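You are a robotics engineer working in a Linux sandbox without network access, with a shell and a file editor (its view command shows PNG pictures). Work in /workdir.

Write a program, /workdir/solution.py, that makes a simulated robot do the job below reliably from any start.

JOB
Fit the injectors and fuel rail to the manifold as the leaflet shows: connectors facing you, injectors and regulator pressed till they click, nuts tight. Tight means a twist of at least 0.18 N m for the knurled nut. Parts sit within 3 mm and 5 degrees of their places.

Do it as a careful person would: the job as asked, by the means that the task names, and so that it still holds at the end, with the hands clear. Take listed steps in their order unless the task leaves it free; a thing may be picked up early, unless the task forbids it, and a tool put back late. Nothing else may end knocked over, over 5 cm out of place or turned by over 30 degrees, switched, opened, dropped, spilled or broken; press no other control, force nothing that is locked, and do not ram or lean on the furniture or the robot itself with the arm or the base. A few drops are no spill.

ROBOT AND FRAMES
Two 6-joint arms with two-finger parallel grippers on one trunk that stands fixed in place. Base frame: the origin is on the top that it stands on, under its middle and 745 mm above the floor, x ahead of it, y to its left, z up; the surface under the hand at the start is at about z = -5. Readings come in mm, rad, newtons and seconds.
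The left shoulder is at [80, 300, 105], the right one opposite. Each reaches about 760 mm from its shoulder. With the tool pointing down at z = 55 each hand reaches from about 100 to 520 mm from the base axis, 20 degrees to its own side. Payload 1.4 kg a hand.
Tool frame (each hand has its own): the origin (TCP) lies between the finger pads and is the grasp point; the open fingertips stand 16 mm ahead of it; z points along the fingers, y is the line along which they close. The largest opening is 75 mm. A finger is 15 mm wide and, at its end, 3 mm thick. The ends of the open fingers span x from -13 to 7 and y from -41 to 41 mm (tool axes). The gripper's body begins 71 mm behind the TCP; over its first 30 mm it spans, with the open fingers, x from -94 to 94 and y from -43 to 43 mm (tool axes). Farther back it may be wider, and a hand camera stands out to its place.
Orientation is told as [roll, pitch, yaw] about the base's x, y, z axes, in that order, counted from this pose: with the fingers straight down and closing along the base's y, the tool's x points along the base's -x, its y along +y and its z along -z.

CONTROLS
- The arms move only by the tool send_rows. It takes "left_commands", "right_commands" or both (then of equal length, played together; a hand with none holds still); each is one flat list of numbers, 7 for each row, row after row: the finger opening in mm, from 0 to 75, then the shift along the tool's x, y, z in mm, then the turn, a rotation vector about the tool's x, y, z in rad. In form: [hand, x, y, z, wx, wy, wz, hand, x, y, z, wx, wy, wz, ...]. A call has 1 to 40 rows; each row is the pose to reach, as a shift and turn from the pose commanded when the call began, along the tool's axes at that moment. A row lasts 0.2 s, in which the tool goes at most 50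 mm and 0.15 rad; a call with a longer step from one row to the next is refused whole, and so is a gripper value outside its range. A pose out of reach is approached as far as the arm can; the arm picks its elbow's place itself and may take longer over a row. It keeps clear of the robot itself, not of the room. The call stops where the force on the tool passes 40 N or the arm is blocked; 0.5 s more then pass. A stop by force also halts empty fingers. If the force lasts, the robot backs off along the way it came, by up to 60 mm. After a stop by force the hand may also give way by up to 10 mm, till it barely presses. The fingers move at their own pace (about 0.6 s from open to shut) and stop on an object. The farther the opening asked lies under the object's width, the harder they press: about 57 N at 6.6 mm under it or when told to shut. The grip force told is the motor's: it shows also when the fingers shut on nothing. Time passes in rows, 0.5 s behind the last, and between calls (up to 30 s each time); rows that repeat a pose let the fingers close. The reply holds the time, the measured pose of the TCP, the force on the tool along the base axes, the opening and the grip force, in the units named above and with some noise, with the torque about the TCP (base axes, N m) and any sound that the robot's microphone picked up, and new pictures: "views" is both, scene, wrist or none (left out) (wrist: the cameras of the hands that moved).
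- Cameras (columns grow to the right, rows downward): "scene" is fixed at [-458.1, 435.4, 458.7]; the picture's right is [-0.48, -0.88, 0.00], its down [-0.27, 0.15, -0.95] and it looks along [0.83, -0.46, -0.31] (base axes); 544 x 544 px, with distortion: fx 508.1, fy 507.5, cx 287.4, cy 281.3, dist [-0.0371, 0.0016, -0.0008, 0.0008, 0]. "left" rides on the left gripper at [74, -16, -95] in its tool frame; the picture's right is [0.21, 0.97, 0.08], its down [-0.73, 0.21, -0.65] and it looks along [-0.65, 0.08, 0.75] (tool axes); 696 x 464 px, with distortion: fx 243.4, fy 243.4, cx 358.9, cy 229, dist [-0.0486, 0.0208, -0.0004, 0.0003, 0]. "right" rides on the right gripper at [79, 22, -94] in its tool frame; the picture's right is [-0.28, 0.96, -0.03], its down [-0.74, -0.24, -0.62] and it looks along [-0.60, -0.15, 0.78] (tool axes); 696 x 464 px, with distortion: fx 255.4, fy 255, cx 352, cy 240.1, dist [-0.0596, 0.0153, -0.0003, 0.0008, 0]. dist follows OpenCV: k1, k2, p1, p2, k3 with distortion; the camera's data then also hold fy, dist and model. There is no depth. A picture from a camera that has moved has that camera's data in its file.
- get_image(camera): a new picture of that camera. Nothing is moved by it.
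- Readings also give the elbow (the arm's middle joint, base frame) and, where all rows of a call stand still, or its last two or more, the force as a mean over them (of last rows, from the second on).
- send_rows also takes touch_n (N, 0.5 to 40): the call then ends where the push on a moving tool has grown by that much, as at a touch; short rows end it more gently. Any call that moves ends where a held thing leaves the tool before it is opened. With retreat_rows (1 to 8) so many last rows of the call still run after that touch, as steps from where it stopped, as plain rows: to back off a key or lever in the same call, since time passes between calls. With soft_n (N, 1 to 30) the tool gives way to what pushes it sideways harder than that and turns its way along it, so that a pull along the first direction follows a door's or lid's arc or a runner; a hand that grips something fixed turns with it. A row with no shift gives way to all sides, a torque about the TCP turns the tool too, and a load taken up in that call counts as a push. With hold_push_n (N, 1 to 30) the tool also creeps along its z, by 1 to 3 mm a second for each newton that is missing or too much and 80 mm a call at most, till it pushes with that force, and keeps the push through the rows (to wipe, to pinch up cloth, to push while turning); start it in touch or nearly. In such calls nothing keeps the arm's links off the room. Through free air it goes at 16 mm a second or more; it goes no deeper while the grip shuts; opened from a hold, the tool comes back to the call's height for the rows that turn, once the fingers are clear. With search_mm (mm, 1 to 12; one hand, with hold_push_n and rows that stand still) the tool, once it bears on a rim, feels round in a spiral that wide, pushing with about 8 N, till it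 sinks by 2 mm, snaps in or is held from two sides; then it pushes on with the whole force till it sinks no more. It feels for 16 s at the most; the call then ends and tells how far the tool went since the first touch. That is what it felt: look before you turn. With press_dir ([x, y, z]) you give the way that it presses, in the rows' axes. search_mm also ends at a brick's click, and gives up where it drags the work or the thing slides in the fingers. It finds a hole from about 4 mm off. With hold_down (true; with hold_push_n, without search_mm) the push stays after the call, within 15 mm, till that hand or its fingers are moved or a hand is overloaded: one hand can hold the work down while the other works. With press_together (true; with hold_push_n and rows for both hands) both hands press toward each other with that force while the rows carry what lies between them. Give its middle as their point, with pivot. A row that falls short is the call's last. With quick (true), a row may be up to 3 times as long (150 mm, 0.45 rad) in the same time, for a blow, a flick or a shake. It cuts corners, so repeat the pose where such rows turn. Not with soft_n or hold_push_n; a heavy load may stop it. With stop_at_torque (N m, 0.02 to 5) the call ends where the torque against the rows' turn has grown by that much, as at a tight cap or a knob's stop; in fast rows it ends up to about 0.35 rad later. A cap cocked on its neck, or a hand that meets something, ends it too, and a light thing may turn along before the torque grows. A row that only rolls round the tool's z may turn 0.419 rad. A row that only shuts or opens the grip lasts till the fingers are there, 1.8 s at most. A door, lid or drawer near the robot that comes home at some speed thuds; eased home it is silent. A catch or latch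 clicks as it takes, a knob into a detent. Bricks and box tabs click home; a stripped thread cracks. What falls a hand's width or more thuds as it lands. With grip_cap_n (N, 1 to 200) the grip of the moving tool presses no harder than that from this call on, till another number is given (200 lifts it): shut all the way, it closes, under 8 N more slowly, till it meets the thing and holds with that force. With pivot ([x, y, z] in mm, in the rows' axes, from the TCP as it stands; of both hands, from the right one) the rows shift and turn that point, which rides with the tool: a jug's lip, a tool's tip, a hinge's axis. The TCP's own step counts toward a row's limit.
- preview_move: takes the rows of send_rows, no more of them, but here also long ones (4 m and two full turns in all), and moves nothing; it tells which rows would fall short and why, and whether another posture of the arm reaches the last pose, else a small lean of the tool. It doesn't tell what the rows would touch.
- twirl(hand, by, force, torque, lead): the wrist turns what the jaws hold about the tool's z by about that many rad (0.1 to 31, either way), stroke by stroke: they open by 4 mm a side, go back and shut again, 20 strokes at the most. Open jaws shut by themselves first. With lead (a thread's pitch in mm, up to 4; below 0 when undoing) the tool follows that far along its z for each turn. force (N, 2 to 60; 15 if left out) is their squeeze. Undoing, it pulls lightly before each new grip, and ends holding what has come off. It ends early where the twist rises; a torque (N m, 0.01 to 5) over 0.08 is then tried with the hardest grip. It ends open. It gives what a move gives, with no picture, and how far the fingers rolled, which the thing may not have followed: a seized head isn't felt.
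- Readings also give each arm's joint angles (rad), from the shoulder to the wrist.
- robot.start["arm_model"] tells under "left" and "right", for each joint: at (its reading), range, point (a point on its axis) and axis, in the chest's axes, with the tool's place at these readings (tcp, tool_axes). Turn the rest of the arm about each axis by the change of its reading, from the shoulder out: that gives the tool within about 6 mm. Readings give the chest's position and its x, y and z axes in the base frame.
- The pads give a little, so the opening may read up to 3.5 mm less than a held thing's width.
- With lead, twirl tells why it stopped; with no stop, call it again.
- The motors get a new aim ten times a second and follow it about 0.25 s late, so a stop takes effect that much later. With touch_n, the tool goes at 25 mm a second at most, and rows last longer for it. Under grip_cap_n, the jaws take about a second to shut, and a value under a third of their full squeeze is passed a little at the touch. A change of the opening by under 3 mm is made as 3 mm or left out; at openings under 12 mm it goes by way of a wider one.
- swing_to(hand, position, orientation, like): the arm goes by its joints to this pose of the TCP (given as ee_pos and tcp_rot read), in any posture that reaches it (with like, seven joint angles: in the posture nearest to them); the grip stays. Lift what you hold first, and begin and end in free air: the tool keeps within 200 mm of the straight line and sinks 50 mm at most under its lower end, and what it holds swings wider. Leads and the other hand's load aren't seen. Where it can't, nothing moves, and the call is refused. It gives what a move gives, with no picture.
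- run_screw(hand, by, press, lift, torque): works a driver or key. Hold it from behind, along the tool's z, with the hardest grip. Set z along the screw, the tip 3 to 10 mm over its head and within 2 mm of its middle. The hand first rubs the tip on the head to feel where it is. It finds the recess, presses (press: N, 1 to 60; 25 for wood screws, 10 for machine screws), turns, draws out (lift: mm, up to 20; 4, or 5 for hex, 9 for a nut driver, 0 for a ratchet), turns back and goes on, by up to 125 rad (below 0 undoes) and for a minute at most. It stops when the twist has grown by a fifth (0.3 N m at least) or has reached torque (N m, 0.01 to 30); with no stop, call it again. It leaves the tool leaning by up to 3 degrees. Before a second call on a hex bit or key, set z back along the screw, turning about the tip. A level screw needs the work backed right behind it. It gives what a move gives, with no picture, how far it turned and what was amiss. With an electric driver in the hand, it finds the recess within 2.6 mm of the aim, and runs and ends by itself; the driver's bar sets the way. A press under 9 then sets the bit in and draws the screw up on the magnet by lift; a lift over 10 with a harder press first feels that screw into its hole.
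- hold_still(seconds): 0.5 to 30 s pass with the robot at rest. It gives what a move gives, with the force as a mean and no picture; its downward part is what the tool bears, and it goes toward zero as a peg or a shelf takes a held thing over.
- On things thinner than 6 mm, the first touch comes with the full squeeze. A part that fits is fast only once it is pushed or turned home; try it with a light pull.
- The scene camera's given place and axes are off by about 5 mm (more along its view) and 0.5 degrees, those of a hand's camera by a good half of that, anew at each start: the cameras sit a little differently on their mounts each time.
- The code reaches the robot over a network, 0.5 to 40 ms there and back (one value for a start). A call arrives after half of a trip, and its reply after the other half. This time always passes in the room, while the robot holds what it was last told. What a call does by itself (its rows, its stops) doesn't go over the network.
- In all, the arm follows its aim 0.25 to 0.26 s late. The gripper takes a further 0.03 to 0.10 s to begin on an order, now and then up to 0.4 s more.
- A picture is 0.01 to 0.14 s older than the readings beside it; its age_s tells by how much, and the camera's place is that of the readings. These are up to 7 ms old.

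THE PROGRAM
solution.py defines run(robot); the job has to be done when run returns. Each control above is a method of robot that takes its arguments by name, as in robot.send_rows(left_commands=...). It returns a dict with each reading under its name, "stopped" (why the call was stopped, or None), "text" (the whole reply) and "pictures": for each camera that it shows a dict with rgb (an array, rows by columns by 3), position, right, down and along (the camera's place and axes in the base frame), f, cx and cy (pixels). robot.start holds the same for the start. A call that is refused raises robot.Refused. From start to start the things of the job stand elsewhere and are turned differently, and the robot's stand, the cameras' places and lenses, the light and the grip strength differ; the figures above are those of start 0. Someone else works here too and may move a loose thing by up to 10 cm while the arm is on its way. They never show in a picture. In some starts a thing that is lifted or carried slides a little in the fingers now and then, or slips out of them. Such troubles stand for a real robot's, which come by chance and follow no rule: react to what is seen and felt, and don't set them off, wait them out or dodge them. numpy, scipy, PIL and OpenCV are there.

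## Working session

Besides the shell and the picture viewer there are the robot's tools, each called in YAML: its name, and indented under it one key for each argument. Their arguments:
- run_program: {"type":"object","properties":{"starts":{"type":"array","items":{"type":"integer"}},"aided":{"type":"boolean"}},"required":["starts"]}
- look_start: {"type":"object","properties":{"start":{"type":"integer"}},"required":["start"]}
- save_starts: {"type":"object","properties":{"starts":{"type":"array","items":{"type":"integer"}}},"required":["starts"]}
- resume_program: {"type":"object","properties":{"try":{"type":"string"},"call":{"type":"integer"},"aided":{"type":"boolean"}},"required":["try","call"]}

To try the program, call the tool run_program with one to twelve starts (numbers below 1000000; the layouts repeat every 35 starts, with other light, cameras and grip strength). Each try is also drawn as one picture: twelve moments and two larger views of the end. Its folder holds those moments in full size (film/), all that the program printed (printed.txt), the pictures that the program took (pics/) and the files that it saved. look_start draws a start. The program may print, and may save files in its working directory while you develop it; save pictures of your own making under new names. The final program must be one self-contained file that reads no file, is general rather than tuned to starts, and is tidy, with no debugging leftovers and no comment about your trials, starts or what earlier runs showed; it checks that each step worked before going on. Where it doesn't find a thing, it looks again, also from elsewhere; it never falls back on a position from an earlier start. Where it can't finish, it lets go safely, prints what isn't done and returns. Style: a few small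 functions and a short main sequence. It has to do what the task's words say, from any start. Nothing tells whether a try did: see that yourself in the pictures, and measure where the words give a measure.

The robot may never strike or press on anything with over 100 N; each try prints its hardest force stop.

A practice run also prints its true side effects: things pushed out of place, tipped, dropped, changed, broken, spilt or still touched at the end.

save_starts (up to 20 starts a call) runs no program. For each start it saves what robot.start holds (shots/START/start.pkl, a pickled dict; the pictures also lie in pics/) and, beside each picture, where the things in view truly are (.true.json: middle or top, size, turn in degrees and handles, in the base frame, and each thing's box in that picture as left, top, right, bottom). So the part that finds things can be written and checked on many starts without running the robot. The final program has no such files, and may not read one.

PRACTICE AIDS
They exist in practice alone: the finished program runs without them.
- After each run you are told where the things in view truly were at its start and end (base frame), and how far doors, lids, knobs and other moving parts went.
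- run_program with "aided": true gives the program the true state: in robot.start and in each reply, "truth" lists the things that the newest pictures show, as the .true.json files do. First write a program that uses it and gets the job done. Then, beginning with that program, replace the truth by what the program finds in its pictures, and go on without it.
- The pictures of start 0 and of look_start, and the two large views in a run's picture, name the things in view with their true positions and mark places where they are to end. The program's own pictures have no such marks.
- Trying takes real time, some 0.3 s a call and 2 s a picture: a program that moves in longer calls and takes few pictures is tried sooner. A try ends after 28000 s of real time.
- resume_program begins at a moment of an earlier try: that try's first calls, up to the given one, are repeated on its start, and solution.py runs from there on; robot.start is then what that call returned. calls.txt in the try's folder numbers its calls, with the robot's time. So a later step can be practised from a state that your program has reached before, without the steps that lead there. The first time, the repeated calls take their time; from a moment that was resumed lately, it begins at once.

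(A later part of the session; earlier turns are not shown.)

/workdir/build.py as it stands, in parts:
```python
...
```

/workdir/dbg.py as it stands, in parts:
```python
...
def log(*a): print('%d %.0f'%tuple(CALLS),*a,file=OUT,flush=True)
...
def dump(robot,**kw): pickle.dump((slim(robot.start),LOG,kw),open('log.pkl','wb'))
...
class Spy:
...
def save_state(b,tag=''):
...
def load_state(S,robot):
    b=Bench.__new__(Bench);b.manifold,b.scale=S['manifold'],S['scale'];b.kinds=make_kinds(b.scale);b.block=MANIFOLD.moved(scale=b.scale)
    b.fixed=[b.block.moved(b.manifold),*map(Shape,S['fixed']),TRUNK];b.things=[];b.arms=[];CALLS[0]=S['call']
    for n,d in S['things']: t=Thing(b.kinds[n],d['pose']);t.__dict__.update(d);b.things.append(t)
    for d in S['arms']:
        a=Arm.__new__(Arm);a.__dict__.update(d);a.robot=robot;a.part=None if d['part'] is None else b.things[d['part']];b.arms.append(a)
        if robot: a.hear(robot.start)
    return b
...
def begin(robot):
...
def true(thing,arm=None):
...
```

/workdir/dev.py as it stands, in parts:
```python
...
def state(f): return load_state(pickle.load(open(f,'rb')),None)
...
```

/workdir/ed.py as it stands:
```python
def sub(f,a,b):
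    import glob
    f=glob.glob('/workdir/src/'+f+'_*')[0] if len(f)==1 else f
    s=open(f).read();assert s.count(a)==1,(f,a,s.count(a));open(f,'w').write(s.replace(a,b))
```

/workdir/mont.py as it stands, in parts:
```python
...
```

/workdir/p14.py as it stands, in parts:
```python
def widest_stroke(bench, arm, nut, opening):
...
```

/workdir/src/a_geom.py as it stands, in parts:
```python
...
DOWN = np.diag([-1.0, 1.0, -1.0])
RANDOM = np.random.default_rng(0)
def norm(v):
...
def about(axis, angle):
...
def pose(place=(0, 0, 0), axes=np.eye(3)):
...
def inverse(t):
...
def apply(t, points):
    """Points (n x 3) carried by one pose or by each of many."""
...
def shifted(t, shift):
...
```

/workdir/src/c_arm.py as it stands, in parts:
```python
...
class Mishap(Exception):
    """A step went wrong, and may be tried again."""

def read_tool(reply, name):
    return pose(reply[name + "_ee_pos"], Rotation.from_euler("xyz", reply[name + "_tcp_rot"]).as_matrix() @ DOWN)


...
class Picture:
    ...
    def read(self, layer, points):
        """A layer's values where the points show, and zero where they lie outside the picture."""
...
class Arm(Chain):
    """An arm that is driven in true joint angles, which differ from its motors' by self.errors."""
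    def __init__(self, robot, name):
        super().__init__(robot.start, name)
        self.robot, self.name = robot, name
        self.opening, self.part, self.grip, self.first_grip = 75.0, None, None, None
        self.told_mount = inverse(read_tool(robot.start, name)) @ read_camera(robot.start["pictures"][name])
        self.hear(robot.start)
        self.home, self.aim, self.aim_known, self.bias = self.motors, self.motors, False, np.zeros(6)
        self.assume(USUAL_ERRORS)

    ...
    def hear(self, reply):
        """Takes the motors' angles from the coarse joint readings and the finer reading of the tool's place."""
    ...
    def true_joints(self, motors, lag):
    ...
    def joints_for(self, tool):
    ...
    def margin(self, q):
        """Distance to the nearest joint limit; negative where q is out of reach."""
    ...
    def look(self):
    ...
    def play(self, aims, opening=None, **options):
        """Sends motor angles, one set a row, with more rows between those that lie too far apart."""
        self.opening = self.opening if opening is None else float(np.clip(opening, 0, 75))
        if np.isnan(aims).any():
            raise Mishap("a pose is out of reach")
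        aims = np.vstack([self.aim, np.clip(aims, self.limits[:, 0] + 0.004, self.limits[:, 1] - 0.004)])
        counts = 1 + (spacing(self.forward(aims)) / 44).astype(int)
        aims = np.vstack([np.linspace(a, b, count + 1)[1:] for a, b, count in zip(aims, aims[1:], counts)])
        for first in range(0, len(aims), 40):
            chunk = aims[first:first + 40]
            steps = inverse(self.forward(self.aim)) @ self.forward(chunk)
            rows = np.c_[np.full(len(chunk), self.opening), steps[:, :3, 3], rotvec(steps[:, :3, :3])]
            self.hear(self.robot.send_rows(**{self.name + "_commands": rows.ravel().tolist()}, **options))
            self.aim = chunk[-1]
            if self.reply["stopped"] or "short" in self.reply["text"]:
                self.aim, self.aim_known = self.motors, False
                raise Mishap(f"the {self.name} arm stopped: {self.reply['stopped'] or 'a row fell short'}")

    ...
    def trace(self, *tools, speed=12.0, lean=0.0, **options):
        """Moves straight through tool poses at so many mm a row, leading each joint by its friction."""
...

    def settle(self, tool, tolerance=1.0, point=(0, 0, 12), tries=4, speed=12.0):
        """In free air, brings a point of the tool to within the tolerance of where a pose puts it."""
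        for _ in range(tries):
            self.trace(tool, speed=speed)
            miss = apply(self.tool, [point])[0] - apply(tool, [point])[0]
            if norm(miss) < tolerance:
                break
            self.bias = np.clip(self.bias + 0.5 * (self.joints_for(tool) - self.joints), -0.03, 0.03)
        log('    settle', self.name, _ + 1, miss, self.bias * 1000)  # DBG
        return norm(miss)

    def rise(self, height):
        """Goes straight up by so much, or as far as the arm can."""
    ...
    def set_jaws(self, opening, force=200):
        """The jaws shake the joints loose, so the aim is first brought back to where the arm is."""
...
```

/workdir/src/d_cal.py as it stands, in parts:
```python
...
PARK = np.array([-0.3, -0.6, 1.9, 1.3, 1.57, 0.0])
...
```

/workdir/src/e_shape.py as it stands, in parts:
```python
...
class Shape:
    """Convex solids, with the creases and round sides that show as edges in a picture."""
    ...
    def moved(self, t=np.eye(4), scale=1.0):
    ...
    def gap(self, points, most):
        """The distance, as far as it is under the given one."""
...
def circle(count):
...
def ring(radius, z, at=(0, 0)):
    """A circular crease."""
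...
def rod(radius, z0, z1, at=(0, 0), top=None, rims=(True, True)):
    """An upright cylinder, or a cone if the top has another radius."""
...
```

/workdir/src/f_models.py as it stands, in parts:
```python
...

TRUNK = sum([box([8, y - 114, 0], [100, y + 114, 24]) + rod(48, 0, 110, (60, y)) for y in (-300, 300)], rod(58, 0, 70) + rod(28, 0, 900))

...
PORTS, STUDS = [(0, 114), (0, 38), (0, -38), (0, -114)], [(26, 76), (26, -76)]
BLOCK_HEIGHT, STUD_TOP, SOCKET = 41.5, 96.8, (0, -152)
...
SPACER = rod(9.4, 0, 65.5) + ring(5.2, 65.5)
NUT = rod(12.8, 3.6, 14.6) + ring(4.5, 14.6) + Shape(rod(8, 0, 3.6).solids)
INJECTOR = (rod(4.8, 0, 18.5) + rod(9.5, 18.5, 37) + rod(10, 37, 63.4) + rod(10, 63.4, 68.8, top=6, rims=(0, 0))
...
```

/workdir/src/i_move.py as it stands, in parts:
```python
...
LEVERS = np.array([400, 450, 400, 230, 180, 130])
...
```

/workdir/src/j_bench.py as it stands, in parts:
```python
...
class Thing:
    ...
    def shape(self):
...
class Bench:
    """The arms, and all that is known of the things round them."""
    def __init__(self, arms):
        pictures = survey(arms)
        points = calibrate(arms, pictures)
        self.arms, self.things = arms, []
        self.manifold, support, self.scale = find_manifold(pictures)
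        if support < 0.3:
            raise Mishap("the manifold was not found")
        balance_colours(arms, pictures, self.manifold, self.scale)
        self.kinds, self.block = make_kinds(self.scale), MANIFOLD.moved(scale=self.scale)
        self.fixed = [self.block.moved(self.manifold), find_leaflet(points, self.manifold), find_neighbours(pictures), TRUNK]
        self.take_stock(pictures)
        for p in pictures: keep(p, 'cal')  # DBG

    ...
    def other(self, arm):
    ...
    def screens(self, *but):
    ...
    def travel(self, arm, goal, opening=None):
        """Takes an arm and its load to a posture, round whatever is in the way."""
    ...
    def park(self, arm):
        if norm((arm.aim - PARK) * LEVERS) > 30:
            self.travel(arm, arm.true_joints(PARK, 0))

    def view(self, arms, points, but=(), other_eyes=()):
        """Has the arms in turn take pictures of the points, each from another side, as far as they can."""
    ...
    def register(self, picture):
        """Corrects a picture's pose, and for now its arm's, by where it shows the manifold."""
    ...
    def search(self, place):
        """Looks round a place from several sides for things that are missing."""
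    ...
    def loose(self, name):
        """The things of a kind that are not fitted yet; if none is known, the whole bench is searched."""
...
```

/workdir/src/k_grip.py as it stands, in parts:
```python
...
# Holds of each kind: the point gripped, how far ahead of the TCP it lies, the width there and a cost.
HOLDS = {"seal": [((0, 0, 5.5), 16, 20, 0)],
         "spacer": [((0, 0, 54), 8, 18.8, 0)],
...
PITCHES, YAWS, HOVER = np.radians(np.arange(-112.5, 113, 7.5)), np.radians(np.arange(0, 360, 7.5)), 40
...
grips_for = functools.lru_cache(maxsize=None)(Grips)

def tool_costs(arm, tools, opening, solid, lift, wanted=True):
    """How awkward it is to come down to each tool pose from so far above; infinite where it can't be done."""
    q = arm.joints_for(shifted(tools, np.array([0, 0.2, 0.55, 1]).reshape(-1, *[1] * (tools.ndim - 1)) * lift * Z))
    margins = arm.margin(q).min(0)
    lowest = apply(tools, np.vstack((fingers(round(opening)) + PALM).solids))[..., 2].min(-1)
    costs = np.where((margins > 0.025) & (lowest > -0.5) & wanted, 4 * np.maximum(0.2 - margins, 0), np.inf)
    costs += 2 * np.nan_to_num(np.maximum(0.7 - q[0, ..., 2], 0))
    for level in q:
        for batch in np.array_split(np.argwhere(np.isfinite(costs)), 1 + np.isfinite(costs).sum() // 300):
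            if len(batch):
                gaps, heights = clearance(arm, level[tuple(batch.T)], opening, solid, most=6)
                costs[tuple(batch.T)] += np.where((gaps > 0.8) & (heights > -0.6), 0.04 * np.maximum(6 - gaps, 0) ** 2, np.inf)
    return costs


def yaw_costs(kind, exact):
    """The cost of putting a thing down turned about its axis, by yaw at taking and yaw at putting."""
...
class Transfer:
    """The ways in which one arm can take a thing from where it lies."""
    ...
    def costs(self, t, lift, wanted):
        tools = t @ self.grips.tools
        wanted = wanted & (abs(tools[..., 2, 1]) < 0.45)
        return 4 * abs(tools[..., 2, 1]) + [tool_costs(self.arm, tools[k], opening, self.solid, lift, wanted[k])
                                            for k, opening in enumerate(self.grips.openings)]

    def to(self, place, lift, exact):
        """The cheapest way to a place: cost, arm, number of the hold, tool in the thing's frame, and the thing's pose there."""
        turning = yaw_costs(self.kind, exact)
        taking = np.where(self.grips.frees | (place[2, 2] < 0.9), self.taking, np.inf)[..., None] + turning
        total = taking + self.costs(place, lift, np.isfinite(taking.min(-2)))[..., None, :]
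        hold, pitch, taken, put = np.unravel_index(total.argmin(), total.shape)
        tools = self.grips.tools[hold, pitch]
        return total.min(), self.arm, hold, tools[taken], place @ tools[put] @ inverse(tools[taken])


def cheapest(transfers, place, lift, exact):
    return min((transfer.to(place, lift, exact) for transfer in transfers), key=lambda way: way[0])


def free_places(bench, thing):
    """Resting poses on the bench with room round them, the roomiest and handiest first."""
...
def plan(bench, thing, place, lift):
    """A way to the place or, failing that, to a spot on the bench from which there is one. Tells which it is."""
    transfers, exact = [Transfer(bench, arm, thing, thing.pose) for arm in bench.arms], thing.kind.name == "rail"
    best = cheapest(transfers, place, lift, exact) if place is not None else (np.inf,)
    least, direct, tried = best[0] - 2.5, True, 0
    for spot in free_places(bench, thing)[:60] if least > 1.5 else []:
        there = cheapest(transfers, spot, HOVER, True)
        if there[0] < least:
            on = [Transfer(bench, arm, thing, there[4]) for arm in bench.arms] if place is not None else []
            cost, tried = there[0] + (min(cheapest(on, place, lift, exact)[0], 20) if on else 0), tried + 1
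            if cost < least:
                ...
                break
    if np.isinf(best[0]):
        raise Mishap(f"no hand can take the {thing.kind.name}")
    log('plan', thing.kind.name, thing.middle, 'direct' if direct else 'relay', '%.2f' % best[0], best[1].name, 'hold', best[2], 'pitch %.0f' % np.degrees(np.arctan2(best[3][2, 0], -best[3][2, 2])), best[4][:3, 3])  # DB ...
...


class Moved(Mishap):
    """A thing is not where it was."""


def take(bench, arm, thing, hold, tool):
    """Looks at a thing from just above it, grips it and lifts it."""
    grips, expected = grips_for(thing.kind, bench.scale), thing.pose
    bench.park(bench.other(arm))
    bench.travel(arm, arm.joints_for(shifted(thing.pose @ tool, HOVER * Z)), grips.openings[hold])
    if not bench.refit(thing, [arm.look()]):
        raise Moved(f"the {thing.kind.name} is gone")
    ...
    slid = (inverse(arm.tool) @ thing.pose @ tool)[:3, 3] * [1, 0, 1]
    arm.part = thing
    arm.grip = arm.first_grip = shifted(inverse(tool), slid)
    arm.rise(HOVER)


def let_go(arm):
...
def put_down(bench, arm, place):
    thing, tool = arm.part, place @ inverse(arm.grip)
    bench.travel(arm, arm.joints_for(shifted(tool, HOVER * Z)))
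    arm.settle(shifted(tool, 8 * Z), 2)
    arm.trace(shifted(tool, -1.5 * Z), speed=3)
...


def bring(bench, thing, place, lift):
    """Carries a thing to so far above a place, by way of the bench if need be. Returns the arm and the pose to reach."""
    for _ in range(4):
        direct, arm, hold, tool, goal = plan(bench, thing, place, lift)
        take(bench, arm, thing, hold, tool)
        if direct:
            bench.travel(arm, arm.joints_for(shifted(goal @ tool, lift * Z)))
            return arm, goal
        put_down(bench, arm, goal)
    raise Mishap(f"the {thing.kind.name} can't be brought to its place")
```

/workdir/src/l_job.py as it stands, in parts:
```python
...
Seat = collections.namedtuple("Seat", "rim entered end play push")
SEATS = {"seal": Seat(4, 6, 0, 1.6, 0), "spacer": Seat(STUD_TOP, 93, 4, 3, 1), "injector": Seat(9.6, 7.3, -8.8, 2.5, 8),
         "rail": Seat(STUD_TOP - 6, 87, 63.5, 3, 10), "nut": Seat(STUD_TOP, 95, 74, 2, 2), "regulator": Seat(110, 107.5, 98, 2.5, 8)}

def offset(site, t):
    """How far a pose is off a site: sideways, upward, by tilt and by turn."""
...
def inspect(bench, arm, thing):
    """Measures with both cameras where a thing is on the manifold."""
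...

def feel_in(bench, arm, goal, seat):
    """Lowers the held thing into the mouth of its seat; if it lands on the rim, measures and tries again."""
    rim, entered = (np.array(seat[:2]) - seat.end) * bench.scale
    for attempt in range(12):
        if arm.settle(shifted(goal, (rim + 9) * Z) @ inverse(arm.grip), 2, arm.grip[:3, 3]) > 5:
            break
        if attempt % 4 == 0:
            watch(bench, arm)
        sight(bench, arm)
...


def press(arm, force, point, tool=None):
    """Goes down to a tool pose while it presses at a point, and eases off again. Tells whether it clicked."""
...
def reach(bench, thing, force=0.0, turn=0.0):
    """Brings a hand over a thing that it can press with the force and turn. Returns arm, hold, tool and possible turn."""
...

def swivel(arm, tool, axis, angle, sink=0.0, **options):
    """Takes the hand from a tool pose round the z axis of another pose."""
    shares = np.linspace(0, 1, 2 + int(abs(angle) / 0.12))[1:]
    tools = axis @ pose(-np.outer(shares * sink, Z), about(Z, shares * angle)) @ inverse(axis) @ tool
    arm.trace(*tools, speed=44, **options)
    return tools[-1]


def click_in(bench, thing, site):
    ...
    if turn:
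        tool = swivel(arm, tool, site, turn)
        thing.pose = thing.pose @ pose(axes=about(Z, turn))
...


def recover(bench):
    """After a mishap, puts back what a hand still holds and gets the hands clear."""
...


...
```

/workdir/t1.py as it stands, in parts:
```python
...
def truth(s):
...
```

```bash
cd /workdir && cp -r src /tmp/src_bak1 && cat > /tmp/e.py <<'E'
from ed import sub
sub('f','NUT = rod(12.8, 3.6, 14.6) + ring(4.5, 14.6) + Shape(rod(8, 0, 3.6).solids)','NUT = rod(12.8, 4, 15) + ring(4.5, 15) + rod(9, 0, 4) + ring(4.5, 0)')
sub('e','rod(48, 0, 110, (60, y))','rod(60, 0, 150, (70, y))')
# arm
sub('c','''            self.hear(self.robot.send_rows(**{self.name + "_commands": rows.ravel().tolist()}, **options))
''','''            try:
                self.hear(self.robot.send_rows(**{self.name + "_commands": rows.ravel().tolist()}, **options))
            except self.robot.Refused as refusal:
                raise Mishap(f"the {self.name} arm refused a move") from refusal
''')
sub('c','''            self.bias = np.clip(self.bias + 0.5 * (self.joints_for(tool) - self.joints), -0.03, 0.03)
''','''            self.learn(tool, 0.5)
''')
sub('c','''    def settle(self''','''    def learn(self, tool, rate):
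        """Shifts later aims by a share of what the arm is off a pose."""
        self.bias = np.clip(self.bias + rate * np.nan_to_num(self.joints_for(tool) - self.joints), -0.03, 0.03)

    def settle(self''')
sub('c','''        self.opening, self.part, self.grip, self.first_grip = 75.0, None, None, None
''','''        self.opening, self.part, self.grip, self.first_grip, self.shunned = 75.0, None, None, None, []
''')
# bench
sub('j','''        self.arms, self.things = arms, []
''','''        self.arms, self.things, self.latest = arms, [], None
''')
sub('j','''        if norm((arm.aim - PARK) * LEVERS) > 30:
            self.travel(arm, arm.true_joints(PARK, 0))
''','''        """Takes an arm out of the way; if the other one bars that and is empty, it goes first."""
        for mover in (arm, self.other(arm), arm):
            if norm((arm.aim - PARK) * LEVERS) > 30 and not mover.part:
                with contextlib.suppress(Mishap):
                    self.travel(mover, mover.true_joints(PARK, 0))

    def approach(self, arm, tool, lift, opening=None):
        """Takes a hand to so far above a pose, leaning outward if it has to."""
        self.park(self.other(arm))
        self.latest = arm, arm.joints_for(tool)
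        postures = arm.joints_for(shifted(tool, lift * Z) @ pose(axes=about(Y, np.linspace(0, -0.5, 11))))
        self.travel(arm, postures[np.argmax(arm.margin(postures) > 0.01)], opening)
''')
# grip
sub('k','''HOLDS = {"seal": [((0, 0, 5.5), 16, 20, 0)],''','''HOLDS = {"seal": [((0, 0, 5.5), 16, 20, 0), ((0, 0, 7.5), 16, 20, 2)],''')
sub('k','''def tool_costs(arm, tools, opening, solid, lift, wanted=True):''','''def tool_costs(arm, tools, width, opening, solid, lift, wanted=True):''')
sub('k','''    costs += 2 * np.nan_to_num(np.maximum(0.7 - q[0, ..., 2], 0))
    for level in q:
''','''    costs += np.nan_to_num(2.5 * np.maximum(0.85 - q[0, ..., 2], 0)
                           + sum(np.exp(-(norm((q[0] - bad) * LEVERS) / 120) ** 2) for bad in arm.shunned))
    for level, opening in [(q[0], width + 2), *((level, opening) for level in q)]:
''')
sub('k','''tool_costs(self.arm, tools[k], opening, self.solid, lift, wanted[k])
                                            for k, opening in enumerate(self.grips.openings)]''','''tool_costs(self.arm, tools[k], width, self.grips.openings[k], self.solid, lift, wanted[k])
                                            for k, width in enumerate(self.grips.widths)]''')
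sub('k','''    def to(self, place, lift, exact):''','''    def to(self, place, lift, final):''')
sub('k','''        turning = yaw_costs(self.kind, exact)
''','''        turning = yaw_costs(self.kind, exact=self.kind.name == "rail" or not final)
''')
sub('k','''        total = taking + self.costs(place, lift, np.isfinite(taking.min(-2)))[..., None, :]
''','''        putting = self.costs(place, lift, np.isfinite(taking.min(-2)))
        total = taking + (2 * (putting + self.grips.costs) if final else putting)[..., None, :]
''')
sub('k','''def cheapest(transfers, place, lift, exact):
    return min((transfer.to(place, lift, exact) for''','''def cheapest(transfers, place, lift, final):
    return min((transfer.to(place, lift, final) for''')
sub('k','''    transfers, exact = [Transfer(bench, arm, thing, thing.pose) for arm in bench.arms], thing.kind.name == "rail"
    best = cheapest(transfers, place, lift, exact) if place is not None else (np.inf,)
    least, direct, tried = best[0] - 2.5, True, 0
    for spot in free_places(bench, thing)[:60] if least > 1.5 else []:
        there = cheapest(transfers, spot, HOVER, True)
''','''    transfers = [Transfer(bench, arm, thing, thing.pose) for arm in bench.arms]
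    best = cheapest(transfers, place, lift, True) if place is not None else (np.inf,)
    least, direct, tried = best[0] - 1.2, True, 0
    for spot in free_places(bench, thing)[:60] if least > min(transfer.taking.min() for transfer in transfers) + 2.5 else []:
        there = cheapest(transfers, spot, HOVER, False)
''')
sub('k','cheapest(on, place, lift, exact)','cheapest(on, place, lift, True)')
sub('k','''        raise Mishap(f"no hand can take the {thing.kind.name}")''','''        raise Hemmed(f"no hand can take the {thing.kind.name}")''')
sub('k','''class Moved(Mishap):
    """A thing is not where it was."""


''','')
sub('c','''def read_tool(''','''class Moved(Mishap):
    """A thing is not where it was."""


class Hemmed(Mishap):
    """A thing lies where no hand can take it."""


def read_tool(''')
sub('k','''    bench.park(bench.other(arm))
    bench.travel(arm, arm.joints_for(shifted(thing.pose @ tool, HOVER * Z)), grips.openings[hold])
''','''    bench.approach(arm, thing.pose @ tool, HOVER, grips.openings[hold])
''')
sub('k','''    arm.part = thing
''','''    arm.part, thing.fast = thing, False
''')
sub('k','''    bench.travel(arm, arm.joints_for(shifted(tool, HOVER * Z)))
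''','''    bench.approach(arm, tool, HOVER)
''')
sub('k','''            bench.travel(arm, arm.joints_for(shifted(goal @ tool, lift * Z)))
''','''            bench.approach(arm, goal @ tool, lift)
''')
open('src/k_grip.py','a').write('''

def set_aside(bench, thing):
    _, arm, hold, tool, goal = plan(bench, thing, None, HOVER)
    take(bench, arm, thing, hold, tool)
    put_down(bench, arm, goal)
''')
# job
sub('l','''"nut": Seat(STUD_TOP, 95, 74, 2, 2), "regulator": Seat(110, 107.5, 98, 2.5, 8)}''','''"nut": Seat(STUD_TOP, 95, 74, 2, 2), "regulator": Seat(110, 111, 100, 1.4, 9)}
TIGHT = 0.32''')
sub('l','''    feel_in(bench, arm, goal, seat)
    save_state(bench, 'in ' + thing.kind.name)  # DBG
    if seat.push:
        bench.park(bench.other(arm))
        thing.fast = press(arm, seat.push, goal[:3, 3], goal @ inverse(arm.grip))
    let_go(arm)
    return arm
''','''    for _ in range(4):
        feel_in(bench, arm, goal, seat)
        if seat.push:
            bench.park(bench.other(arm))
            thing.fast = press(arm, seat.push, goal[:3, 3], goal @ inverse(arm.grip))
        if not seat.push or thing.fast or offset(site, arm.held)[1] < (seat.rim - 2.5 - seat.end) * bench.scale:
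            let_go(arm)
            return arm
    raise Mishap(f"the {thing.kind.name} can't be pushed in")
''')
sub('l','''    bench.park(bench.other(arm))
    bench.travel(arm, arm.joints_for(shifted(thing.pose @ tool, HOVER * Z)), grips_for(thing.kind, bench.scale).openings[hold])
''','''    bench.approach(arm, thing.pose @ tool, HOVER, grips_for(thing.kind, bench.scale).openings[hold])
''')
sub('l','''def swivel(arm, tool, axis, angle, sink=0.0, **options):
    """Takes the hand from a tool pose round the z axis of another pose."""
    shares = np.linspace(0, 1, 2 + int(abs(angle) / 0.12))[1:]
    tools = axis @ pose(-np.outer(shares * sink, Z), about(Z, shares * angle)) @ inverse(axis) @ tool
    arm.trace(*tools, speed=44, **options)
    return tools[-1]
''','''def swivel(arm, tool, site, first, last):
    """Takes the hand round a site's axis, between two angles counted from a tool pose."""
    angles = np.linspace(first, last, 2 + int(abs(last - first) / 0.12))[1:]
    tools = site @ pose(axes=about(Z, angles)) @ inverse(site) @ tool
    arm.trace(*tools, speed=44)
    return tools[-1]
''')
sub('l','swivel(arm, tool, site, turn)','swivel(arm, tool, site, 0, turn)')
sub('l','''def recover(bench):''','''def widest_stroke(bench, arm, nut):
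    """The widest turn that an arm can give a nut in one go, and the tool pose midway through it."""
    step, width = np.radians(2.5), grips_for(nut.kind, bench.scale).widths[0]
    yaws, pitches = step * np.arange(-72, 72), step * np.arange(-18, 4)[:, None]
    tools = nut.pose @ pose(8.5 * bench.scale * Z, about(Z, yaws) @ about(Y, pitches) @ DOWN) @ pose([-0.5, 0, -16])
    runs = 1 * np.isfinite(tool_costs(arm, tools, width, width + 6, sum(bench.screens(nut), Shape()), 8))
    for k in range(1, len(yaws)):
        runs[:, k] *= runs[:, k - 1] + 1
    pitch, last = np.unravel_index((runs - 7 * abs(pitches)).argmax(), runs.shape)
    return step * (runs[pitch, last] - 1), arm, tools[pitch, last - runs[pitch, last] // 2]


def screw_down(bench, nut, site):
    """Runs a nut some turns down its stud, in short strokes beside the rail, or until it is tight."""
    height, width = offset(site, nut.pose)[1], grips_for(nut.kind, bench.scale).widths[0]
    nut.pose = shifted(site, max(height - 4, -1) * Z)
    stroke, arm, tool = max((widest_stroke(bench, arm, nut) for arm in bench.arms), key=lambda way: way[0])
    if stroke < 0.15:
        raise Mishap("no hand can turn the nut")
    log('  stroke %.1f' % height, arm.name, np.degrees([stroke, np.arccos(-tool[2, 2])]))  # DBG
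    bench.approach(arm, tool, 35, width + 7)
    bench.register(arm.look())
    above, angle = shifted(tool, 8 * Z) @ pose(-6 * Z), 0
    arm.settle(above, 1.5)
    arm.settle(tool, 1.5, tries=2, speed=5)
    for _ in range(int(22 / stroke)):
        arm.learn(swivel(arm, tool, site, angle, stroke / 2), 0.25)
        miss = arm.tool[:3, 3] + 16 * arm.tool[:3, 2] - tool[:3, 3] - 16 * tool[:3, 2]  # DBG
        arm.set_jaws(0, 30 if height > 6.5 else 200)
        angle = stroke * RANDOM.uniform(-0.15, 0.2)
        swivel(arm, tool, site, stroke / 2, angle)
        nut.fast = arm.width > width - 5 and arm.reply[arm.name + "_torque"][2] > TIGHT
        log('      s', miss, arm.width, arm.reply[arm.name + '_finger_force'], arm.reply[arm.name + '_torque'])  # DBG
        if not nut.fast:
            swivel(arm, tool, site, angle, angle := -stroke / 2)
        arm.set_jaws(width + 6)
        if nut.fast:
            break
    swivel(arm, tool, site, angle, 0)
    arm.trace(above @ pose(axes=about(Y, -0.05)), shifted(above, 20 * Z) @ pose(axes=about(Y, -0.15)))
    return arm


def recover(bench):''')
s=open('src/l_job.py').read()
s=s[:s.index('def recover(bench)')]+'''def recover(bench, thing, mishap):
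    """Puts back what a hand still holds, gets the hands clear, and looks for a thing that is lost."""
    log('MISHAP', mishap, [f.name for f in traceback.extract_tb(mishap.__traceback__)][1:], true(thing))  # DBG
    save_state(bench, 'mishap')  # DBG
    thing.mishaps += 1
    lost = isinstance(mishap, Moved) or any(arm.part and arm.width < 4 for arm in bench.arms)
    if bench.latest and not lost:
        bench.latest[0].shunned.append(bench.latest[1])
    for arm in bench.arms:
        with contextlib.suppress(Mishap):
            if arm.part and arm.width > 4:
                arm.rise(HOVER)
                put_down(bench, arm, arm.part.pose)
        with contextlib.suppress(Mishap):
            if arm.part:
                lost = True
                let_go(arm)
            elif arm.tool[2, 3] < 200:
                arm.set_jaws(arm.width + 8)
                arm.rise(HOVER)
    if lost:
        bench.things.remove(thing)
        bench.search(thing.middle)


def in_the_way(bench, thing, site, hemmed):
    """The nearest other loose part that lies at the site or, if the thing is hemmed in, beside it."""
    room = thing.shape if hemmed else thing.kind.shape.moved(site)
    gaps = {other: room.gap(apply(other.pose, other.kind.skin), 60).min() for other in bench.things
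            if other is not thing and not other.fitted and other.kind.name in SEATS}
    return min((other for other in gaps if gaps[other] < (60 if hemmed else 15)),
               key=lambda other: gaps[other] + 25 * other.mishaps, default=None)


def sits(thing, site):
    aside, height, tilt, yaw = offset(site, thing.pose)
    log('  inspect', thing.kind.name, 'aside %.1f height %.1f tilt %.1f yaw %.1f' % (aside, height, 57.3 * tilt, 57.3 * yaw), thing.fast, true(thing))  # DBG
    near = abs(height) < 2.8 if thing.fast else abs(height) < 1.5 and thing.kind.name in ("seal", "spacer", "rail")
    return near and aside < 2.5 and tilt < 0.07 and (thing.kind.round or abs(yaw) < 0.045)


def install(bench, name, at, finish):
    """Works at one site until a part is seen to sit there as it should."""
    seat, hemmed = SEATS[name], False
    site = bench.site(at, seat.end)
    for arm in bench.arms:
        arm.shunned.clear()
    for _ in range(24):
        thing = min(bench.loose(name), key=lambda thing: norm((thing.pose - site)[:3, 3]) * (1 + thing.mishaps))
        aside, height, tilt, _ = offset(site, thing.pose)
        entered = aside < (6 if thing.fast else 3) and tilt < 0.25 and height < (seat.entered - seat.end) * bench.scale + 1
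        blocker = None if entered else in_the_way(bench, thing, site, hemmed is thing)
        try:
            if blocker:
                set_aside(bench, blocker)
            else:
                inspect(bench, (finish if entered else set_in)(bench, thing, site), thing)
                thing.fitted = sits(thing, site)
                save_state(bench, ('done ' if thing.fitted else 'seen ') + name)  # DBG
            hemmed = None
        except Mishap as mishap:
            hemmed = thing if isinstance(mishap, Hemmed) else None
            recover(bench, blocker or thing, mishap)
        if thing.fitted:
            return
    raise Mishap(f"a {name} could not be fitted")


STEPS = [("seal", PORTS, push_seal), ("spacer", STUDS, set_in), ("injector", PORTS, click_in), ("rail", [(0, 0)], click_in),
         ("nut", STUDS, screw_down), ("regulator", [SOCKET], click_in)]


def run(robot):
    left, bench = [(name, at, finish) for name, sites, finish in STEPS for at in sites], None
    try:
        bench = Bench([Arm(robot, name) for name in ("left", "right")])
        while left:
            install(bench, *left[0])
            del left[0]
    except Mishap as mishap:
        print(f"Stopped, as {mishap}. Not fitted: {', '.join(step[0] for step in left)}.")
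    for arm in bench.arms if bench else ():
        bench.park(arm)
'''
open('src/l_job.py','w').write(s)
sub('l','seat, hemmed = SEATS[name], False','seat, hemmed = SEATS[name], None')
sub('dbg.py',"b.things=[];b.arms=[];CALLS[0]=S['call']","b.things=[];b.arms=[];b.latest=None;CALLS[0]=S['call']")
sub('dbg.py',"a=Arm.__new__(Arm);a.__dict__.update(d)","a=Arm.__new__(Arm);a.shunned=[];a.__dict__.update(d)")
E
PYTHONPATH=. python3 /tmp/e.py
cat > pf.py <<'E'
def judge(robot,b):
    T={}
    for c in ([-60,60],[-60,-60],[80,0]):
        for a in b.arms:
            b.park(b.other(a));b.view([a],apply(b.site(c,50),60*circle(8)))
            for t in robot.truth: T[(t['name'],*np.round(np.array(t['centre'])/1).tolist())]=t
    for a in b.arms: b.park(a)
    robot.get_image(camera='scene')
    for t in robot.truth: T[(t['name'],*np.round(np.array(t['centre'])/1).tolist())]=t
    pickle.dump((b.scale,list(T.values())),open('truth.pkl','wb'))
def run(robot):
    robot=Spy(robot);b=None
    try:
        b=begin(robot)
        for n,sites,f in STEPS:
            for at in sites:
                if not any(t.fitted and t.kind.name==n and offset(b.site(at,0),t.pose)[0]<9 for t in b.things): install(b,n,at,f)
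        log('ALLDONE')
    except Exception: log('FAILED',traceback.format_exc()[-500:])
    if b: judge(robot,b)
E
python3 build.py pf.py; python3 - <<'E'
import sys;sys.path.insert(0,'/workdir')
from dev import *
from t1 import truth
print(set(t['name'] for t in truth(3)),truth(3)[0])
b=state('st/4.pkl')
for n,at in(('seal',PORTS[0]),('injector',PORTS[0])):
  for th in b.loose(n):
    t=time.time();s=SEATS[n]
    try: plan(b,th,b.site(at,s.end),(s.rim-s.end)*b.scale+18)
    except Mishap as e: print(e,th.middle)
    print('%.1f s'%(time.time()-t))
b=state('runs/031_start3/s/2184_state.pkl');th=[t for t in b.things if t.kind.name=='nut'][0]
for at in STUDS:
  for h in(4,-1):
    th.pose=b.site(at,74+h);print([(np.degrees(w[0]).round(),np.degrees(np.arccos(-w[2][2,2])).round()) for w in (widest_stroke(b,a,th) for a in b.arms)])
E
```

```text
1697 lines
{'knurled nut', 'rail spacer', 'injector stand', 'leaflet', 'fuel rail', 'orange injector', 'injector seal'} {'name': 'injector seal', 'centre': [496.0, 181.0, 0.0], 'size': [19.0, 19.0, 10.0], 'yaw': 42.0, 'tilt': 0, 'foot_top_z': [-5.0, 4.0], 'box': [205, 208, 227, 227]}
72 0 plan seal [440.38 121.89   4.23] direct 0.88 left hold 0 pitch 0 [369.51  20.92  39.53]
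0.7 s
72 0 plan seal [ 407.43 -310.51    5.12] direct 0.87 right hold 0 pitch 0 [369.51  20.92  39.53]
0.4 s
72 0 plan seal [201.32 238.48   4.94] direct 0.87 left hold 0 pitch 0 [369.51  20.92  39.53]
0.4 s
72 0 plan seal [235.35  35.83   4.58] direct 0.85 right hold 0 pitch 0 [369.51  20.92  39.53]
0.7 s
no hand can take the injector [543.03 283.09  10.75]
4.6 s
72 0 plan injector [94.06 69.06  9.69] relay 1.88 left hold 1 pitch 90 [177.75  91.27   9.29]
2.1 s
72 0 plan injector [443.34 244.43  10.45] direct 1.29 left hold 0 pitch 68 [369.53  20.92  31.26]
0.2 s
72 0 plan injector [259.87 -44.19   9.73] direct 0.70 left hold 0 pitch 45 [369.53  20.92  31.26]
0.3 sTraceback (most recent call last):
  File "/tmp/e.py", line 3, in <module>
    sub('e','rod(48, 0, 110, (60, y))','rod(60, 0, 150, (70, y))')
    ~~~^^^^^^^^^^^^^^^^^^^^^^^^^^^^^^^^^^^^^^^^^^^^^^^^^^^^^^^^^^^
  File "/workdir/ed.py", line 4, in sub
    s=open(f).read();assert s.count(a)==1,(f,a,s.count(a));open(f,'w').write(s.replace(a,b))
                            ^^^^^^^^^^^^^
AssertionError: ('/workdir/src/e_shape.py', 'rod(48, 0, 110, (60, y))', 0)
Traceback (most recent call last):
  File "<stdin>", line 15, in <module>
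  File "<stdin>", line 15, in <genexpr>
NameError: name 'widest_stroke' is not defined
```

```bash
cd /workdir && cp /tmp/src_bak1/* src/ && sed -i "s/^sub('e','rod(48/sub('f','rod(48/" /tmp/e.py && PYTHONPATH=. python3 /tmp/e.py && python3 build.py pf.py && cat > a4.py <<'E'
from dev import *
b=state('st/4.pkl')
for n,at in(('seal',PORTS[0]),('injector',PORTS[0])):
  for th in b.loose(n):
    t=time.time();s=SEATS[n]
    try: plan(b,th,b.site(at,s.end),(s.rim-s.end)*b.scale+18)
    except Mishap as e: print(e,th.middle,th.pose[:3,2],[(o.kind.name,round(th.shape.gap(apply(o.pose,o.kind.skin),60).min())) for o in b.things if norm(o.middle-th.middle)<130],[f.gap(apply(th.pose,th.kind.skin),200).min().round() for f in b.fixed])
b=state('runs/031_start3/s/2184_state.pkl');th=[t for t in b.things if t.kind.name=='nut'][0]
for at in STUDS:
  for h in(4,-1):
    th.pose=b.site(at,74+h);print([(np.degrees(w[0]).round(),np.degrees(np.arccos(-w[2][2,2])).round()) for w in (widest_stroke(b,a,th) for a in b.arms)])
E
python3 a4.py | sed 's/np.float64//g'
```

```text
1810 lines
72 0 plan seal [440.38 121.89   4.23] direct 3.43 left hold 0 pitch 0 [369.51  20.92  39.53]
72 0 plan seal [ 407.43 -310.51    5.12] direct 3.40 right hold 0 pitch 0 [369.51  20.92  39.53]
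72 0 plan seal [201.32 238.48   4.94] direct 3.43 left hold 0 pitch 0 [369.51  20.92  39.53]
72 0 plan seal [235.35  35.83   4.58] direct 3.38 right hold 0 pitch 0 [369.51  20.92  39.53]
no hand can take the injector [543.03 283.09  10.75] [ 0.88 -0.47 -0.01] [('injector', 0), ('injector', 40)] [(155.0), (28.0), (200.0), (200.0)]
72 0 plan injector [94.06 69.06  9.69] relay 1.88 left hold 1 pitch 90 [177.75  91.27   9.29]
72 0 plan injector [443.34 244.43  10.45] direct 2.41 left hold 0 pitch 68 [369.53  20.92  31.26]
72 0 plan injector [259.87 -44.19   9.73] direct 1.20 left hold 0 pitch 45 [369.53  20.92  31.26]
[((42.0), (10.0)), ((7.0), (30.0))]
[((35.0), (10.0)), ((-2.0), (0.0))]
[((12.0), (30.0)), ((48.0), (8.0))]
[((-2.0), (0.0)), ((40.0), (8.0))]
```

```bash
cd /workdir && cat > /tmp/e.py <<'E'
from ed import sub
sub('k','np.arange(-112.5, 113, 7.5)','np.arange(-135, 136, 7.5)')
sub('k','putting = self.costs(place, lift,','putting = self.costs(shifted(place, 3 * final * Z), lift - 3 * final,')
sub('l','''    thing.pose = shifted(site, Z)
    arm, _, tool, _ = reach(bench, thing, 20)
    arm.opening = 4
    arm.settle(shifted(thing.pose @ tool, 13 * Z), 1.2)
    press(arm, 18, thing.middle, shifted(thing.pose @ tool, 2 * Z))
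''','''    thing.pose = shifted(site, 3 * Z)
    arm, _, tool, _ = reach(bench, thing, 20)
    arm.opening = 4
    arm.settle(shifted(thing.pose @ tool, 11 * Z), 1.2)
    press(arm, 18, thing.middle, thing.pose @ tool)
    thing.pose = shifted(site, Z)
''')
E
PYTHONPATH=. python3 /tmp/e.py; python3 a4.py | sed 's/np.float64//g' | head -8; python3 build.py pf.py
```

```text
72 0 plan seal [440.38 121.89   4.23] direct 0.46 left hold 0 pitch 0 [369.51  20.92  39.53]
72 0 plan seal [ 407.43 -310.51    5.12] direct 0.43 right hold 0 pitch 0 [369.51  20.92  39.53]
72 0 plan seal [201.32 238.48   4.94] direct 0.46 left hold 0 pitch 0 [369.51  20.92  39.53]
72 0 plan seal [235.35  35.83   4.58] direct 0.41 right hold 0 pitch 0 [369.51  20.92  39.53]
72 0 plan injector [543.03 283.09  10.75] relay 3.11 left hold 1 pitch -128 [ 284.47 -142.04    9.29]
72 0 plan injector [94.06 69.06  9.69] relay 1.88 left hold 1 pitch 90 [177.75  91.27   9.29]
72 0 plan injector [443.34 244.43  10.45] direct 2.41 left hold 0 pitch 68 [369.53  20.92  31.26]
72 0 plan injector [259.87 -44.19   9.73] direct 1.20 left hold 0 pitch 45 [369.53  20.92  31.26]
1811 lines
```

run_program:
  starts: [0,1,2,4,5,13]
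  aided: true

```text
start 0: the program ran to its end; ended at 1737 s after 972 calls; force stops 0; side effects: none; picture: runs/032_start0/film.png
truly, at the start (base frame, mm): injector seal middle [333.0, 358.0, 0.0], turned 176.0 degrees; injector seal middle [126.0, 192.0, 0.0], turned 102.0 degrees; injector seal middle [185.0, 193.0, 0.0], turned 114.0 degrees; injector seal middle [415.0, -319.0, 0.0], turned -49.0 degrees; fuel rail middle [306.0, -70.0, 20.0], turned -78.0 degrees; rail spacer middle [252.0, -164.0, 30.0], turned 75.0 degrees; rail spacer middle [637.0, -324.0, 30.0], turned -104.0 degrees; orange injector middle [373.0, 116.0, 10.0], turned 101.0 degrees; orange injector middle [305.0, 146.0, 5.0], turned -57.0 degrees; orange injector middle [207.0, 115.0, 5.0], turned 143.0 degrees; orange injector middle [465.0, 182.0, 5.0], turned -74.0 degrees; knurled nut middle [514.0, 337.0, 3.0], turned 77.0 degrees; knurled nut middle [470.0, -247.0, 3.0], turned -52.0 degrees; pressure regulator middle [530.0, -444.0, 15.0], turned 3.0 degrees; injector stand middle [377.0, 227.0, 10.0], turned -79.0 degrees; regulator stand middle [364.0, -390.0, 6.0], turned -20.0 degrees
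truly, at the end (base frame, mm): injector seal middle [434.0, -180.0, 44.0], turned -162.0 degrees; injector seal middle [419.0, -102.0, 44.0], turned 93.0 degrees; injector seal middle [404.0, -23.0, 44.0], turned -140.0 degrees; fuel rail middle [306.0, -70.0, 20.0], turned -78.0 degrees; rail spacer middle [423.0, 20.0, 78.0], turned 109.0 degrees; rail spacer middle [454.0, -136.0, 78.0], turned -93.0 degrees; orange injector middle [373.0, 116.0, 10.0], turned 101.0 degrees; orange injector middle [207.0, 115.0, 5.0], turned 143.0 degrees; orange injector middle [465.0, 182.0, 5.0], turned -74.0 degrees; knurled nut middle [514.0, 337.0, 3.0], turned 77.0 degrees; knurled nut middle [470.0, -247.0, 3.0], turned -52.0 degrees; pressure regulator middle [530.0, -444.0, 15.0], turned 3.0 degrees; regulator stand middle [364.0, -390.0, 6.0], turned -20.0 degrees; injector stand middle [377.0, 227.0, 10.0], turned -79.0 degrees

start 1: the program ran to its end; ended at 976 s after 600 calls; force stops 0; side effects: none; picture: runs/032_start1/film.png
truly, at the start (base frame, mm): injector seal middle [407.0, 311.0, 1.0], turned -155.0 degrees; injector seal middle [186.0, 238.0, 1.0], turned 130.0 degrees; injector seal middle [111.0, -56.0, 1.0], turned -12.0 degrees; injector seal middle [251.0, 224.0, 1.0], turned 132.0 degrees; fuel rail middle [248.0, -72.0, 20.0], turned -80.0 degrees; rail spacer middle [495.0, -430.0, 30.0], turned -70.0 degrees; rail spacer middle [517.0, -23.0, 30.0], turned 126.0 degrees; orange injector middle [144.0, 318.0, 5.0], turned 10.0 degrees; orange injector middle [107.0, 166.0, 5.0], turned 137.0 degrees; orange injector middle [223.0, 158.0, 5.0], turned 106.0 degrees; orange injector middle [311.0, -59.0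, 9.0], turned 177.0 degrees; knurled nut middle [462.0, -227.0, 3.0], turned 24.0 degrees; pressure regulator middle [304.0, -335.0, 16.0], turned 32.0 degrees; injector stand middle [372.0, 261.0, 10.0], turned -43.0 degrees; regulator stand middle [384.0, -275.0, 6.0], turned -67.0 degrees; leaflet middle [632.0, 56.0, 127.0], turned -81.0 degrees
truly, at the end (base frame, mm): injector seal middle [391.0, -147.0, 45.0], turned -51.0 degrees; injector seal middle [375.0, -70.0, 45.0], turned -70.0 degrees; injector seal middle [360.0, 8.0, 45.0], turned -123.0 degrees; injector seal middle [344.0, 85.0, 45.0], turned 139.0 degrees; fuel rail middle [248.0, -72.0, 20.0], turned -80.0 degrees; rail spacer middle [409.0, -104.0, 78.0], turned 4.0 degrees; rail spacer middle [379.0, 52.0, 78.0], turned 157.0 degrees; orange injector middle [144.0, 318.0, 5.0], turned 10.0 degrees; orange injector middle [367.0, -71.0, 75.0], turned -78.0 degrees; orange injector middle [352.0, 6.0, 75.0], turned -78.0 degrees; orange injector middle [336.0, 84.0, 75.0], turned -79.0 degrees; knurled nut middle [462.0, -227.0, 3.0], turned 24.0 degrees; pressure regulator middle [304.0, -335.0, 16.0], turned 32.0 degrees; regulator stand middle [384.0, -275.0, 6.0], turned -67.0 degrees; injector stand middle [372.0, 261.0, 10.0], turned -43.0 degrees; leaflet middle [369.0, 718.0, 127.0], turned -168.0 degrees

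start 2: the program ran to its end; ended at 1851 s after 1102 calls; force stops 0; side effects: none; picture: runs/032_start2/film.png
truly, at the start (base frame, mm): injector seal middle [456.0, -427.0, 3.0], turned -168.0 degrees; injector seal middle [281.0, 96.0, 3.0], turned 157.0 degrees; injector seal middle [326.0, -190.0, 3.0], turned -46.0 degrees; injector seal middle [260.0, 132.0, 3.0], turned -85.0 degrees; fuel rail middle [190.0, -264.0, 22.0], turned 94.0 degrees; rail spacer middle [297.0, -261.0, 32.0], turned 141.0 degrees; rail spacer middle [450.0, -489.0, 32.0], turned 147.0 degrees; orange injector middle [382.0, -10.0, 14.0], turned 98.0 degrees; orange injector middle [181.0, -7.0, 7.0], turned 63.0 degrees; orange injector middle [444.0, 99.0, 7.0], turned 171.0 degrees; orange injector middle [465.0, 1.0, 18.0], turned -71.0 degrees; knurled nut middle [437.0, 244.0, 5.0], turned 33.0 degrees; knurled nut middle [196.0, 209.0, 5.0], turned -49.0 degrees; pressure regulator middle [192.0, -506.0, 17.0], turned -53.0 degrees; injector stand middle [369.0, 148.0, 12.0], turned -84.0 degrees; leaflet middle [456.0, 559.0, 127.0], turned -174.0 degrees
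truly, at the end (base frame, mm): injector seal middle [392.0, -226.0, 46.0], turned -64.0 degrees; injector seal middle [384.0, -148.0, 46.0], turned 135.0 degrees; injector seal middle [375.0, -69.0, 46.0], turned 87.0 degrees; injector seal middle [401.0, -304.0, 46.0], turned -11.0 degrees; fuel rail middle [190.0, -264.0, 22.0], turned 94.0 degrees; rail spacer middle [405.0, -106.0, 79.0], turned 145.0 degrees; rail spacer middle [423.0, -262.0, 79.0], turned 126.0 degrees; orange injector middle [382.0, -10.0, 14.0], turned 102.0 degrees; orange injector middle [389.0, -152.0, 76.0], turned 48.0 degrees; orange injector middle [367.0, -70.0, 76.0], turned -83.0 degrees; orange injector middle [230.0, 68.0, 7.0], turned 33.0 degrees; knurled nut middle [437.0, 244.0, 5.0], turned 33.0 degrees; knurled nut middle [196.0, 209.0, 5.0], turned -49.0 degrees; pressure regulator middle [192.0, -506.0, 17.0], turned -53.0 degrees; regulator stand middle [338.0, -490.0, 8.0], turned -58.0 degrees; injector stand middle [369.0, 148.0, 12.0], turned -84.0 degrees

start 4: the program ran to its end; ended at 2548 s after 1650 calls; force stops 0; side effects: none; picture: runs/032_start4/film.png
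truly, at the start (base frame, mm): injector seal middle [410.0, -310.0, -4.0], turned -164.0 degrees; injector seal middle [443.0, 121.0, -4.0], turned 47.0 degrees; injector seal middle [237.0, 34.0, -4.0], turned -133.0 degrees; fuel rail middle [206.0, -195.0, 13.0], turned -82.0 degrees; rail spacer middle [476.0, -285.0, 22.0], turned -92.0 degrees; rail spacer middle [434.0, -440.0, 22.0], turned 135.0 degrees; orange injector middle [538.0, 290.0, 0.0], turned 62.0 degrees; orange injector middle [261.0, -56.0, 0.0], turned -167.0 degrees; orange injector middle [107.0, 71.0, 0.0], turned -54.0 degrees; orange injector middle [448.0, 255.0, 0.0], turned 7.0 degrees; knurled nut middle [266.0, -481.0, -2.0], turned 91.0 degrees; pressure regulator middle [561.0, -364.0, 9.0], turned -20.0 degrees; regulator stand middle [363.0, -370.0, 19.0], turned 66.0 degrees; injector stand middle [323.0, 255.0, 4.0], turned -86.0 degrees; leaflet middle [632.0, 1.0, 131.0], turned -78.0 degrees; leaflet middle [392.0, 665.0, 131.0], turned -171.0 degrees
truly, at the end (base frame, mm): injector seal middle [383.0, -50.0, 35.0], turned 65.0 degrees; injector seal middle [405.0, -192.0, 35.0], turned 103.0 degrees; injector seal middle [393.0, -121.0, 35.0], turned -64.0 degrees; injector seal middle [372.0, 20.0, 35.0], turned 50.0 degrees; fuel rail middle [401.0, -87.0, 113.0], turned -81.0 degrees; rail spacer middle [402.0, -11.0, 65.0], turned -154.0 degrees; rail spacer middle [423.0, -152.0, 65.0], turned -116.0 degrees; orange injector middle [387.0, -122.0, 63.0], turned -81.0 degrees; orange injector middle [365.0, 19.0, 63.0], turned -81.0 degrees; orange injector middle [376.0, -51.0, 63.0], turned -83.0 degrees; orange injector middle [398.0, -193.0, 63.0],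 turned -81.0 degrees; knurled nut middle [401.0, -11.0, 108.0], turned -135.0 degrees; knurled nut middle [423.0, -152.0, 108.0], turned -47.0 degrees; pressure regulator middle [409.0, -228.0, 151.0], turned -104.0 degrees; regulator stand middle [363.0, -370.0, 19.0], turned 66.0 degrees; injector stand middle [323.0, 255.0, 4.0], turned -86.0 degrees

start 5: the program did not end by itself; ended at 560 s after 320 calls; force stops 0; side effects: none; picture: runs/032_start5/film.png
truly, at the start (base frame, mm): injector seal middle [166.0, 204.0, -2.0], turned -6.0 degrees; injector seal middle [346.0, -172.0, -2.0], turned 82.0 degrees; injector seal middle [420.0, 438.0, -2.0], turned -68.0 degrees; injector seal middle [106.0, -96.0, -2.0], turned -58.0 degrees; fuel rail middle [268.0, 82.0, 18.0], turned -104.0 degrees; rail spacer middle [443.0, -244.0, 28.0], turned 147.0 degrees; rail spacer middle [359.0, -122.0, 28.0], turned 102.0 degrees; orange injector middle [385.0, 349.0, 3.0], turned 164.0 degrees; orange injector middle [563.0, 368.0, 3.0], turned 114.0 degrees; orange injector middle [305.0, 359.0, 3.0], turned -111.0 degrees; knurled nut middle [388.0, 407.0, 1.0], turned -66.0 degrees; knurled nut middle [547.0, 508.0, 1.0], turned 38.0 degrees; pressure regulator middle [157.0, 58.0, 13.0], turned 38.0 degrees; injector stand middle [481.0, 368.0, 8.0], turned -110.0 degrees; regulator stand middle [244.0, -199.0, 3.0], turned -119.0 degrees; leaflet middle [650.0, 45.0, 133.0], turned -96.0 degrees
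truly, at the end (base frame, mm): injector seal middle [399.0, 125.0, 43.0], turned -61.0 degrees; injector seal middle [384.0, 45.0, 43.0], turned -23.0 degrees; injector seal middle [415.0, 205.0, 43.0], turned -50.0 degrees; injector seal middle [369.0, -35.0, 43.0], turned 152.0 degrees; fuel rail middle [268.0, 82.0, 18.0], turned -104.0 degrees; rail spacer middle [405.0, 0.0, 78.0], turned 146.0 degrees; rail spacer middle [434.0, 160.0, 78.0], turned 120.0 degrees; orange injector middle [214.0, 252.0, 3.0], turned -107.0 degrees; orange injector middle [385.0, 349.0, 3.0], turned 164.0 degrees; orange injector middle [563.0, 368.0, 3.0], turned 114.0 degrees; orange injector middle [305.0, 359.0, 3.0], turned -111.0 degrees; knurled nut middle [388.0, 407.0, 1.0], turned -66.0 degrees; knurled nut middle [547.0, 508.0, 1.0], turned 38.0 degrees; pressure regulator middle [157.0, 58.0, 13.0], turned 38.0 degrees; leaflet middle [650.0, 45.0, 133.0], turned -96.0 degrees; regulator stand middle [244.0, -199.0, 3.0], turned -119.0 degrees

start 13: the program ran to its end; ended at 390 s after 275 calls; force stops 0; side effects: none; picture: runs/032_start13/film.png
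truly, at the start (base frame, mm): injector seal middle [324.0, 308.0, 5.0], turned 28.0 degrees; injector seal middle [136.0, -44.0, 5.0], turned 81.0 degrees; injector seal middle [456.0, -406.0, 5.0], turned -29.0 degrees; injector seal middle [280.0, 364.0, 5.0], turned -162.0 degrees; fuel rail middle [254.0, -126.0, 25.0], turned -89.0 degrees; rail spacer middle [186.0, -394.0, 35.0], turned 23.0 degrees; rail spacer middle [358.0, -335.0, 35.0], turned 32.0 degrees; orange injector middle [335.0, 89.0, 12.0], turned 38.0 degrees; orange injector middle [218.0, 224.0, 10.0], turned -7.0 degrees; orange injector middle [289.0, 173.0, 10.0], turned 154.0 degrees; orange injector middle [499.0, 193.0, 10.0], turned 180.0 degrees; knurled nut middle [448.0, 102.0, 8.0], turned -79.0 degrees; knurled nut middle [306.0, -237.0, 8.0], turned 62.0 degrees; pressure regulator middle [325.0, -474.0, 20.0], turned 166.0 degrees; injector stand middle [391.0, 169.0, 15.0], turned -89.0 degrees; regulator stand middle [282.0, -365.0, 11.0], turned -127.0 degrees
truly, at the end (base frame, mm): injector seal middle [372.0, -163.0, 53.0], turned 85.0 degrees; injector seal middle [370.0, 2.0, 50.0], turned -149.0 degrees; injector seal middle [372.0, -80.0, 50.0], turned -133.0 degrees; injector seal middle [280.0, 364.0, 5.0], turned -162.0 degrees; fuel rail middle [254.0, -126.0, 25.0], turned -89.0 degrees; rail spacer middle [186.0, -394.0, 35.0], turned 23.0 degrees; rail spacer middle [358.0, -335.0, 35.0], turned 32.0 degrees; orange injector middle [335.0, 89.0, 12.0], turned 38.0 degrees; orange injector middle [218.0, 224.0, 10.0], turned -7.0 degrees; orange injector middle [499.0, 193.0, 10.0], turned 180.0 degrees; knurled nut middle [306.0, -237.0, 8.0], turned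 62.0 degrees; pressure regulator middle [325.0, -474.0, 20.0], turned 166.0 degrees; regulator stand middle [282.0, -365.0, 11.0], turned -127.0 degrees; injector stand middle [391.0, 169.0, 15.0], turned -89.0 degrees; leaflet middle [510.0, 590.0, 132.0], turned 179.0 degrees
```

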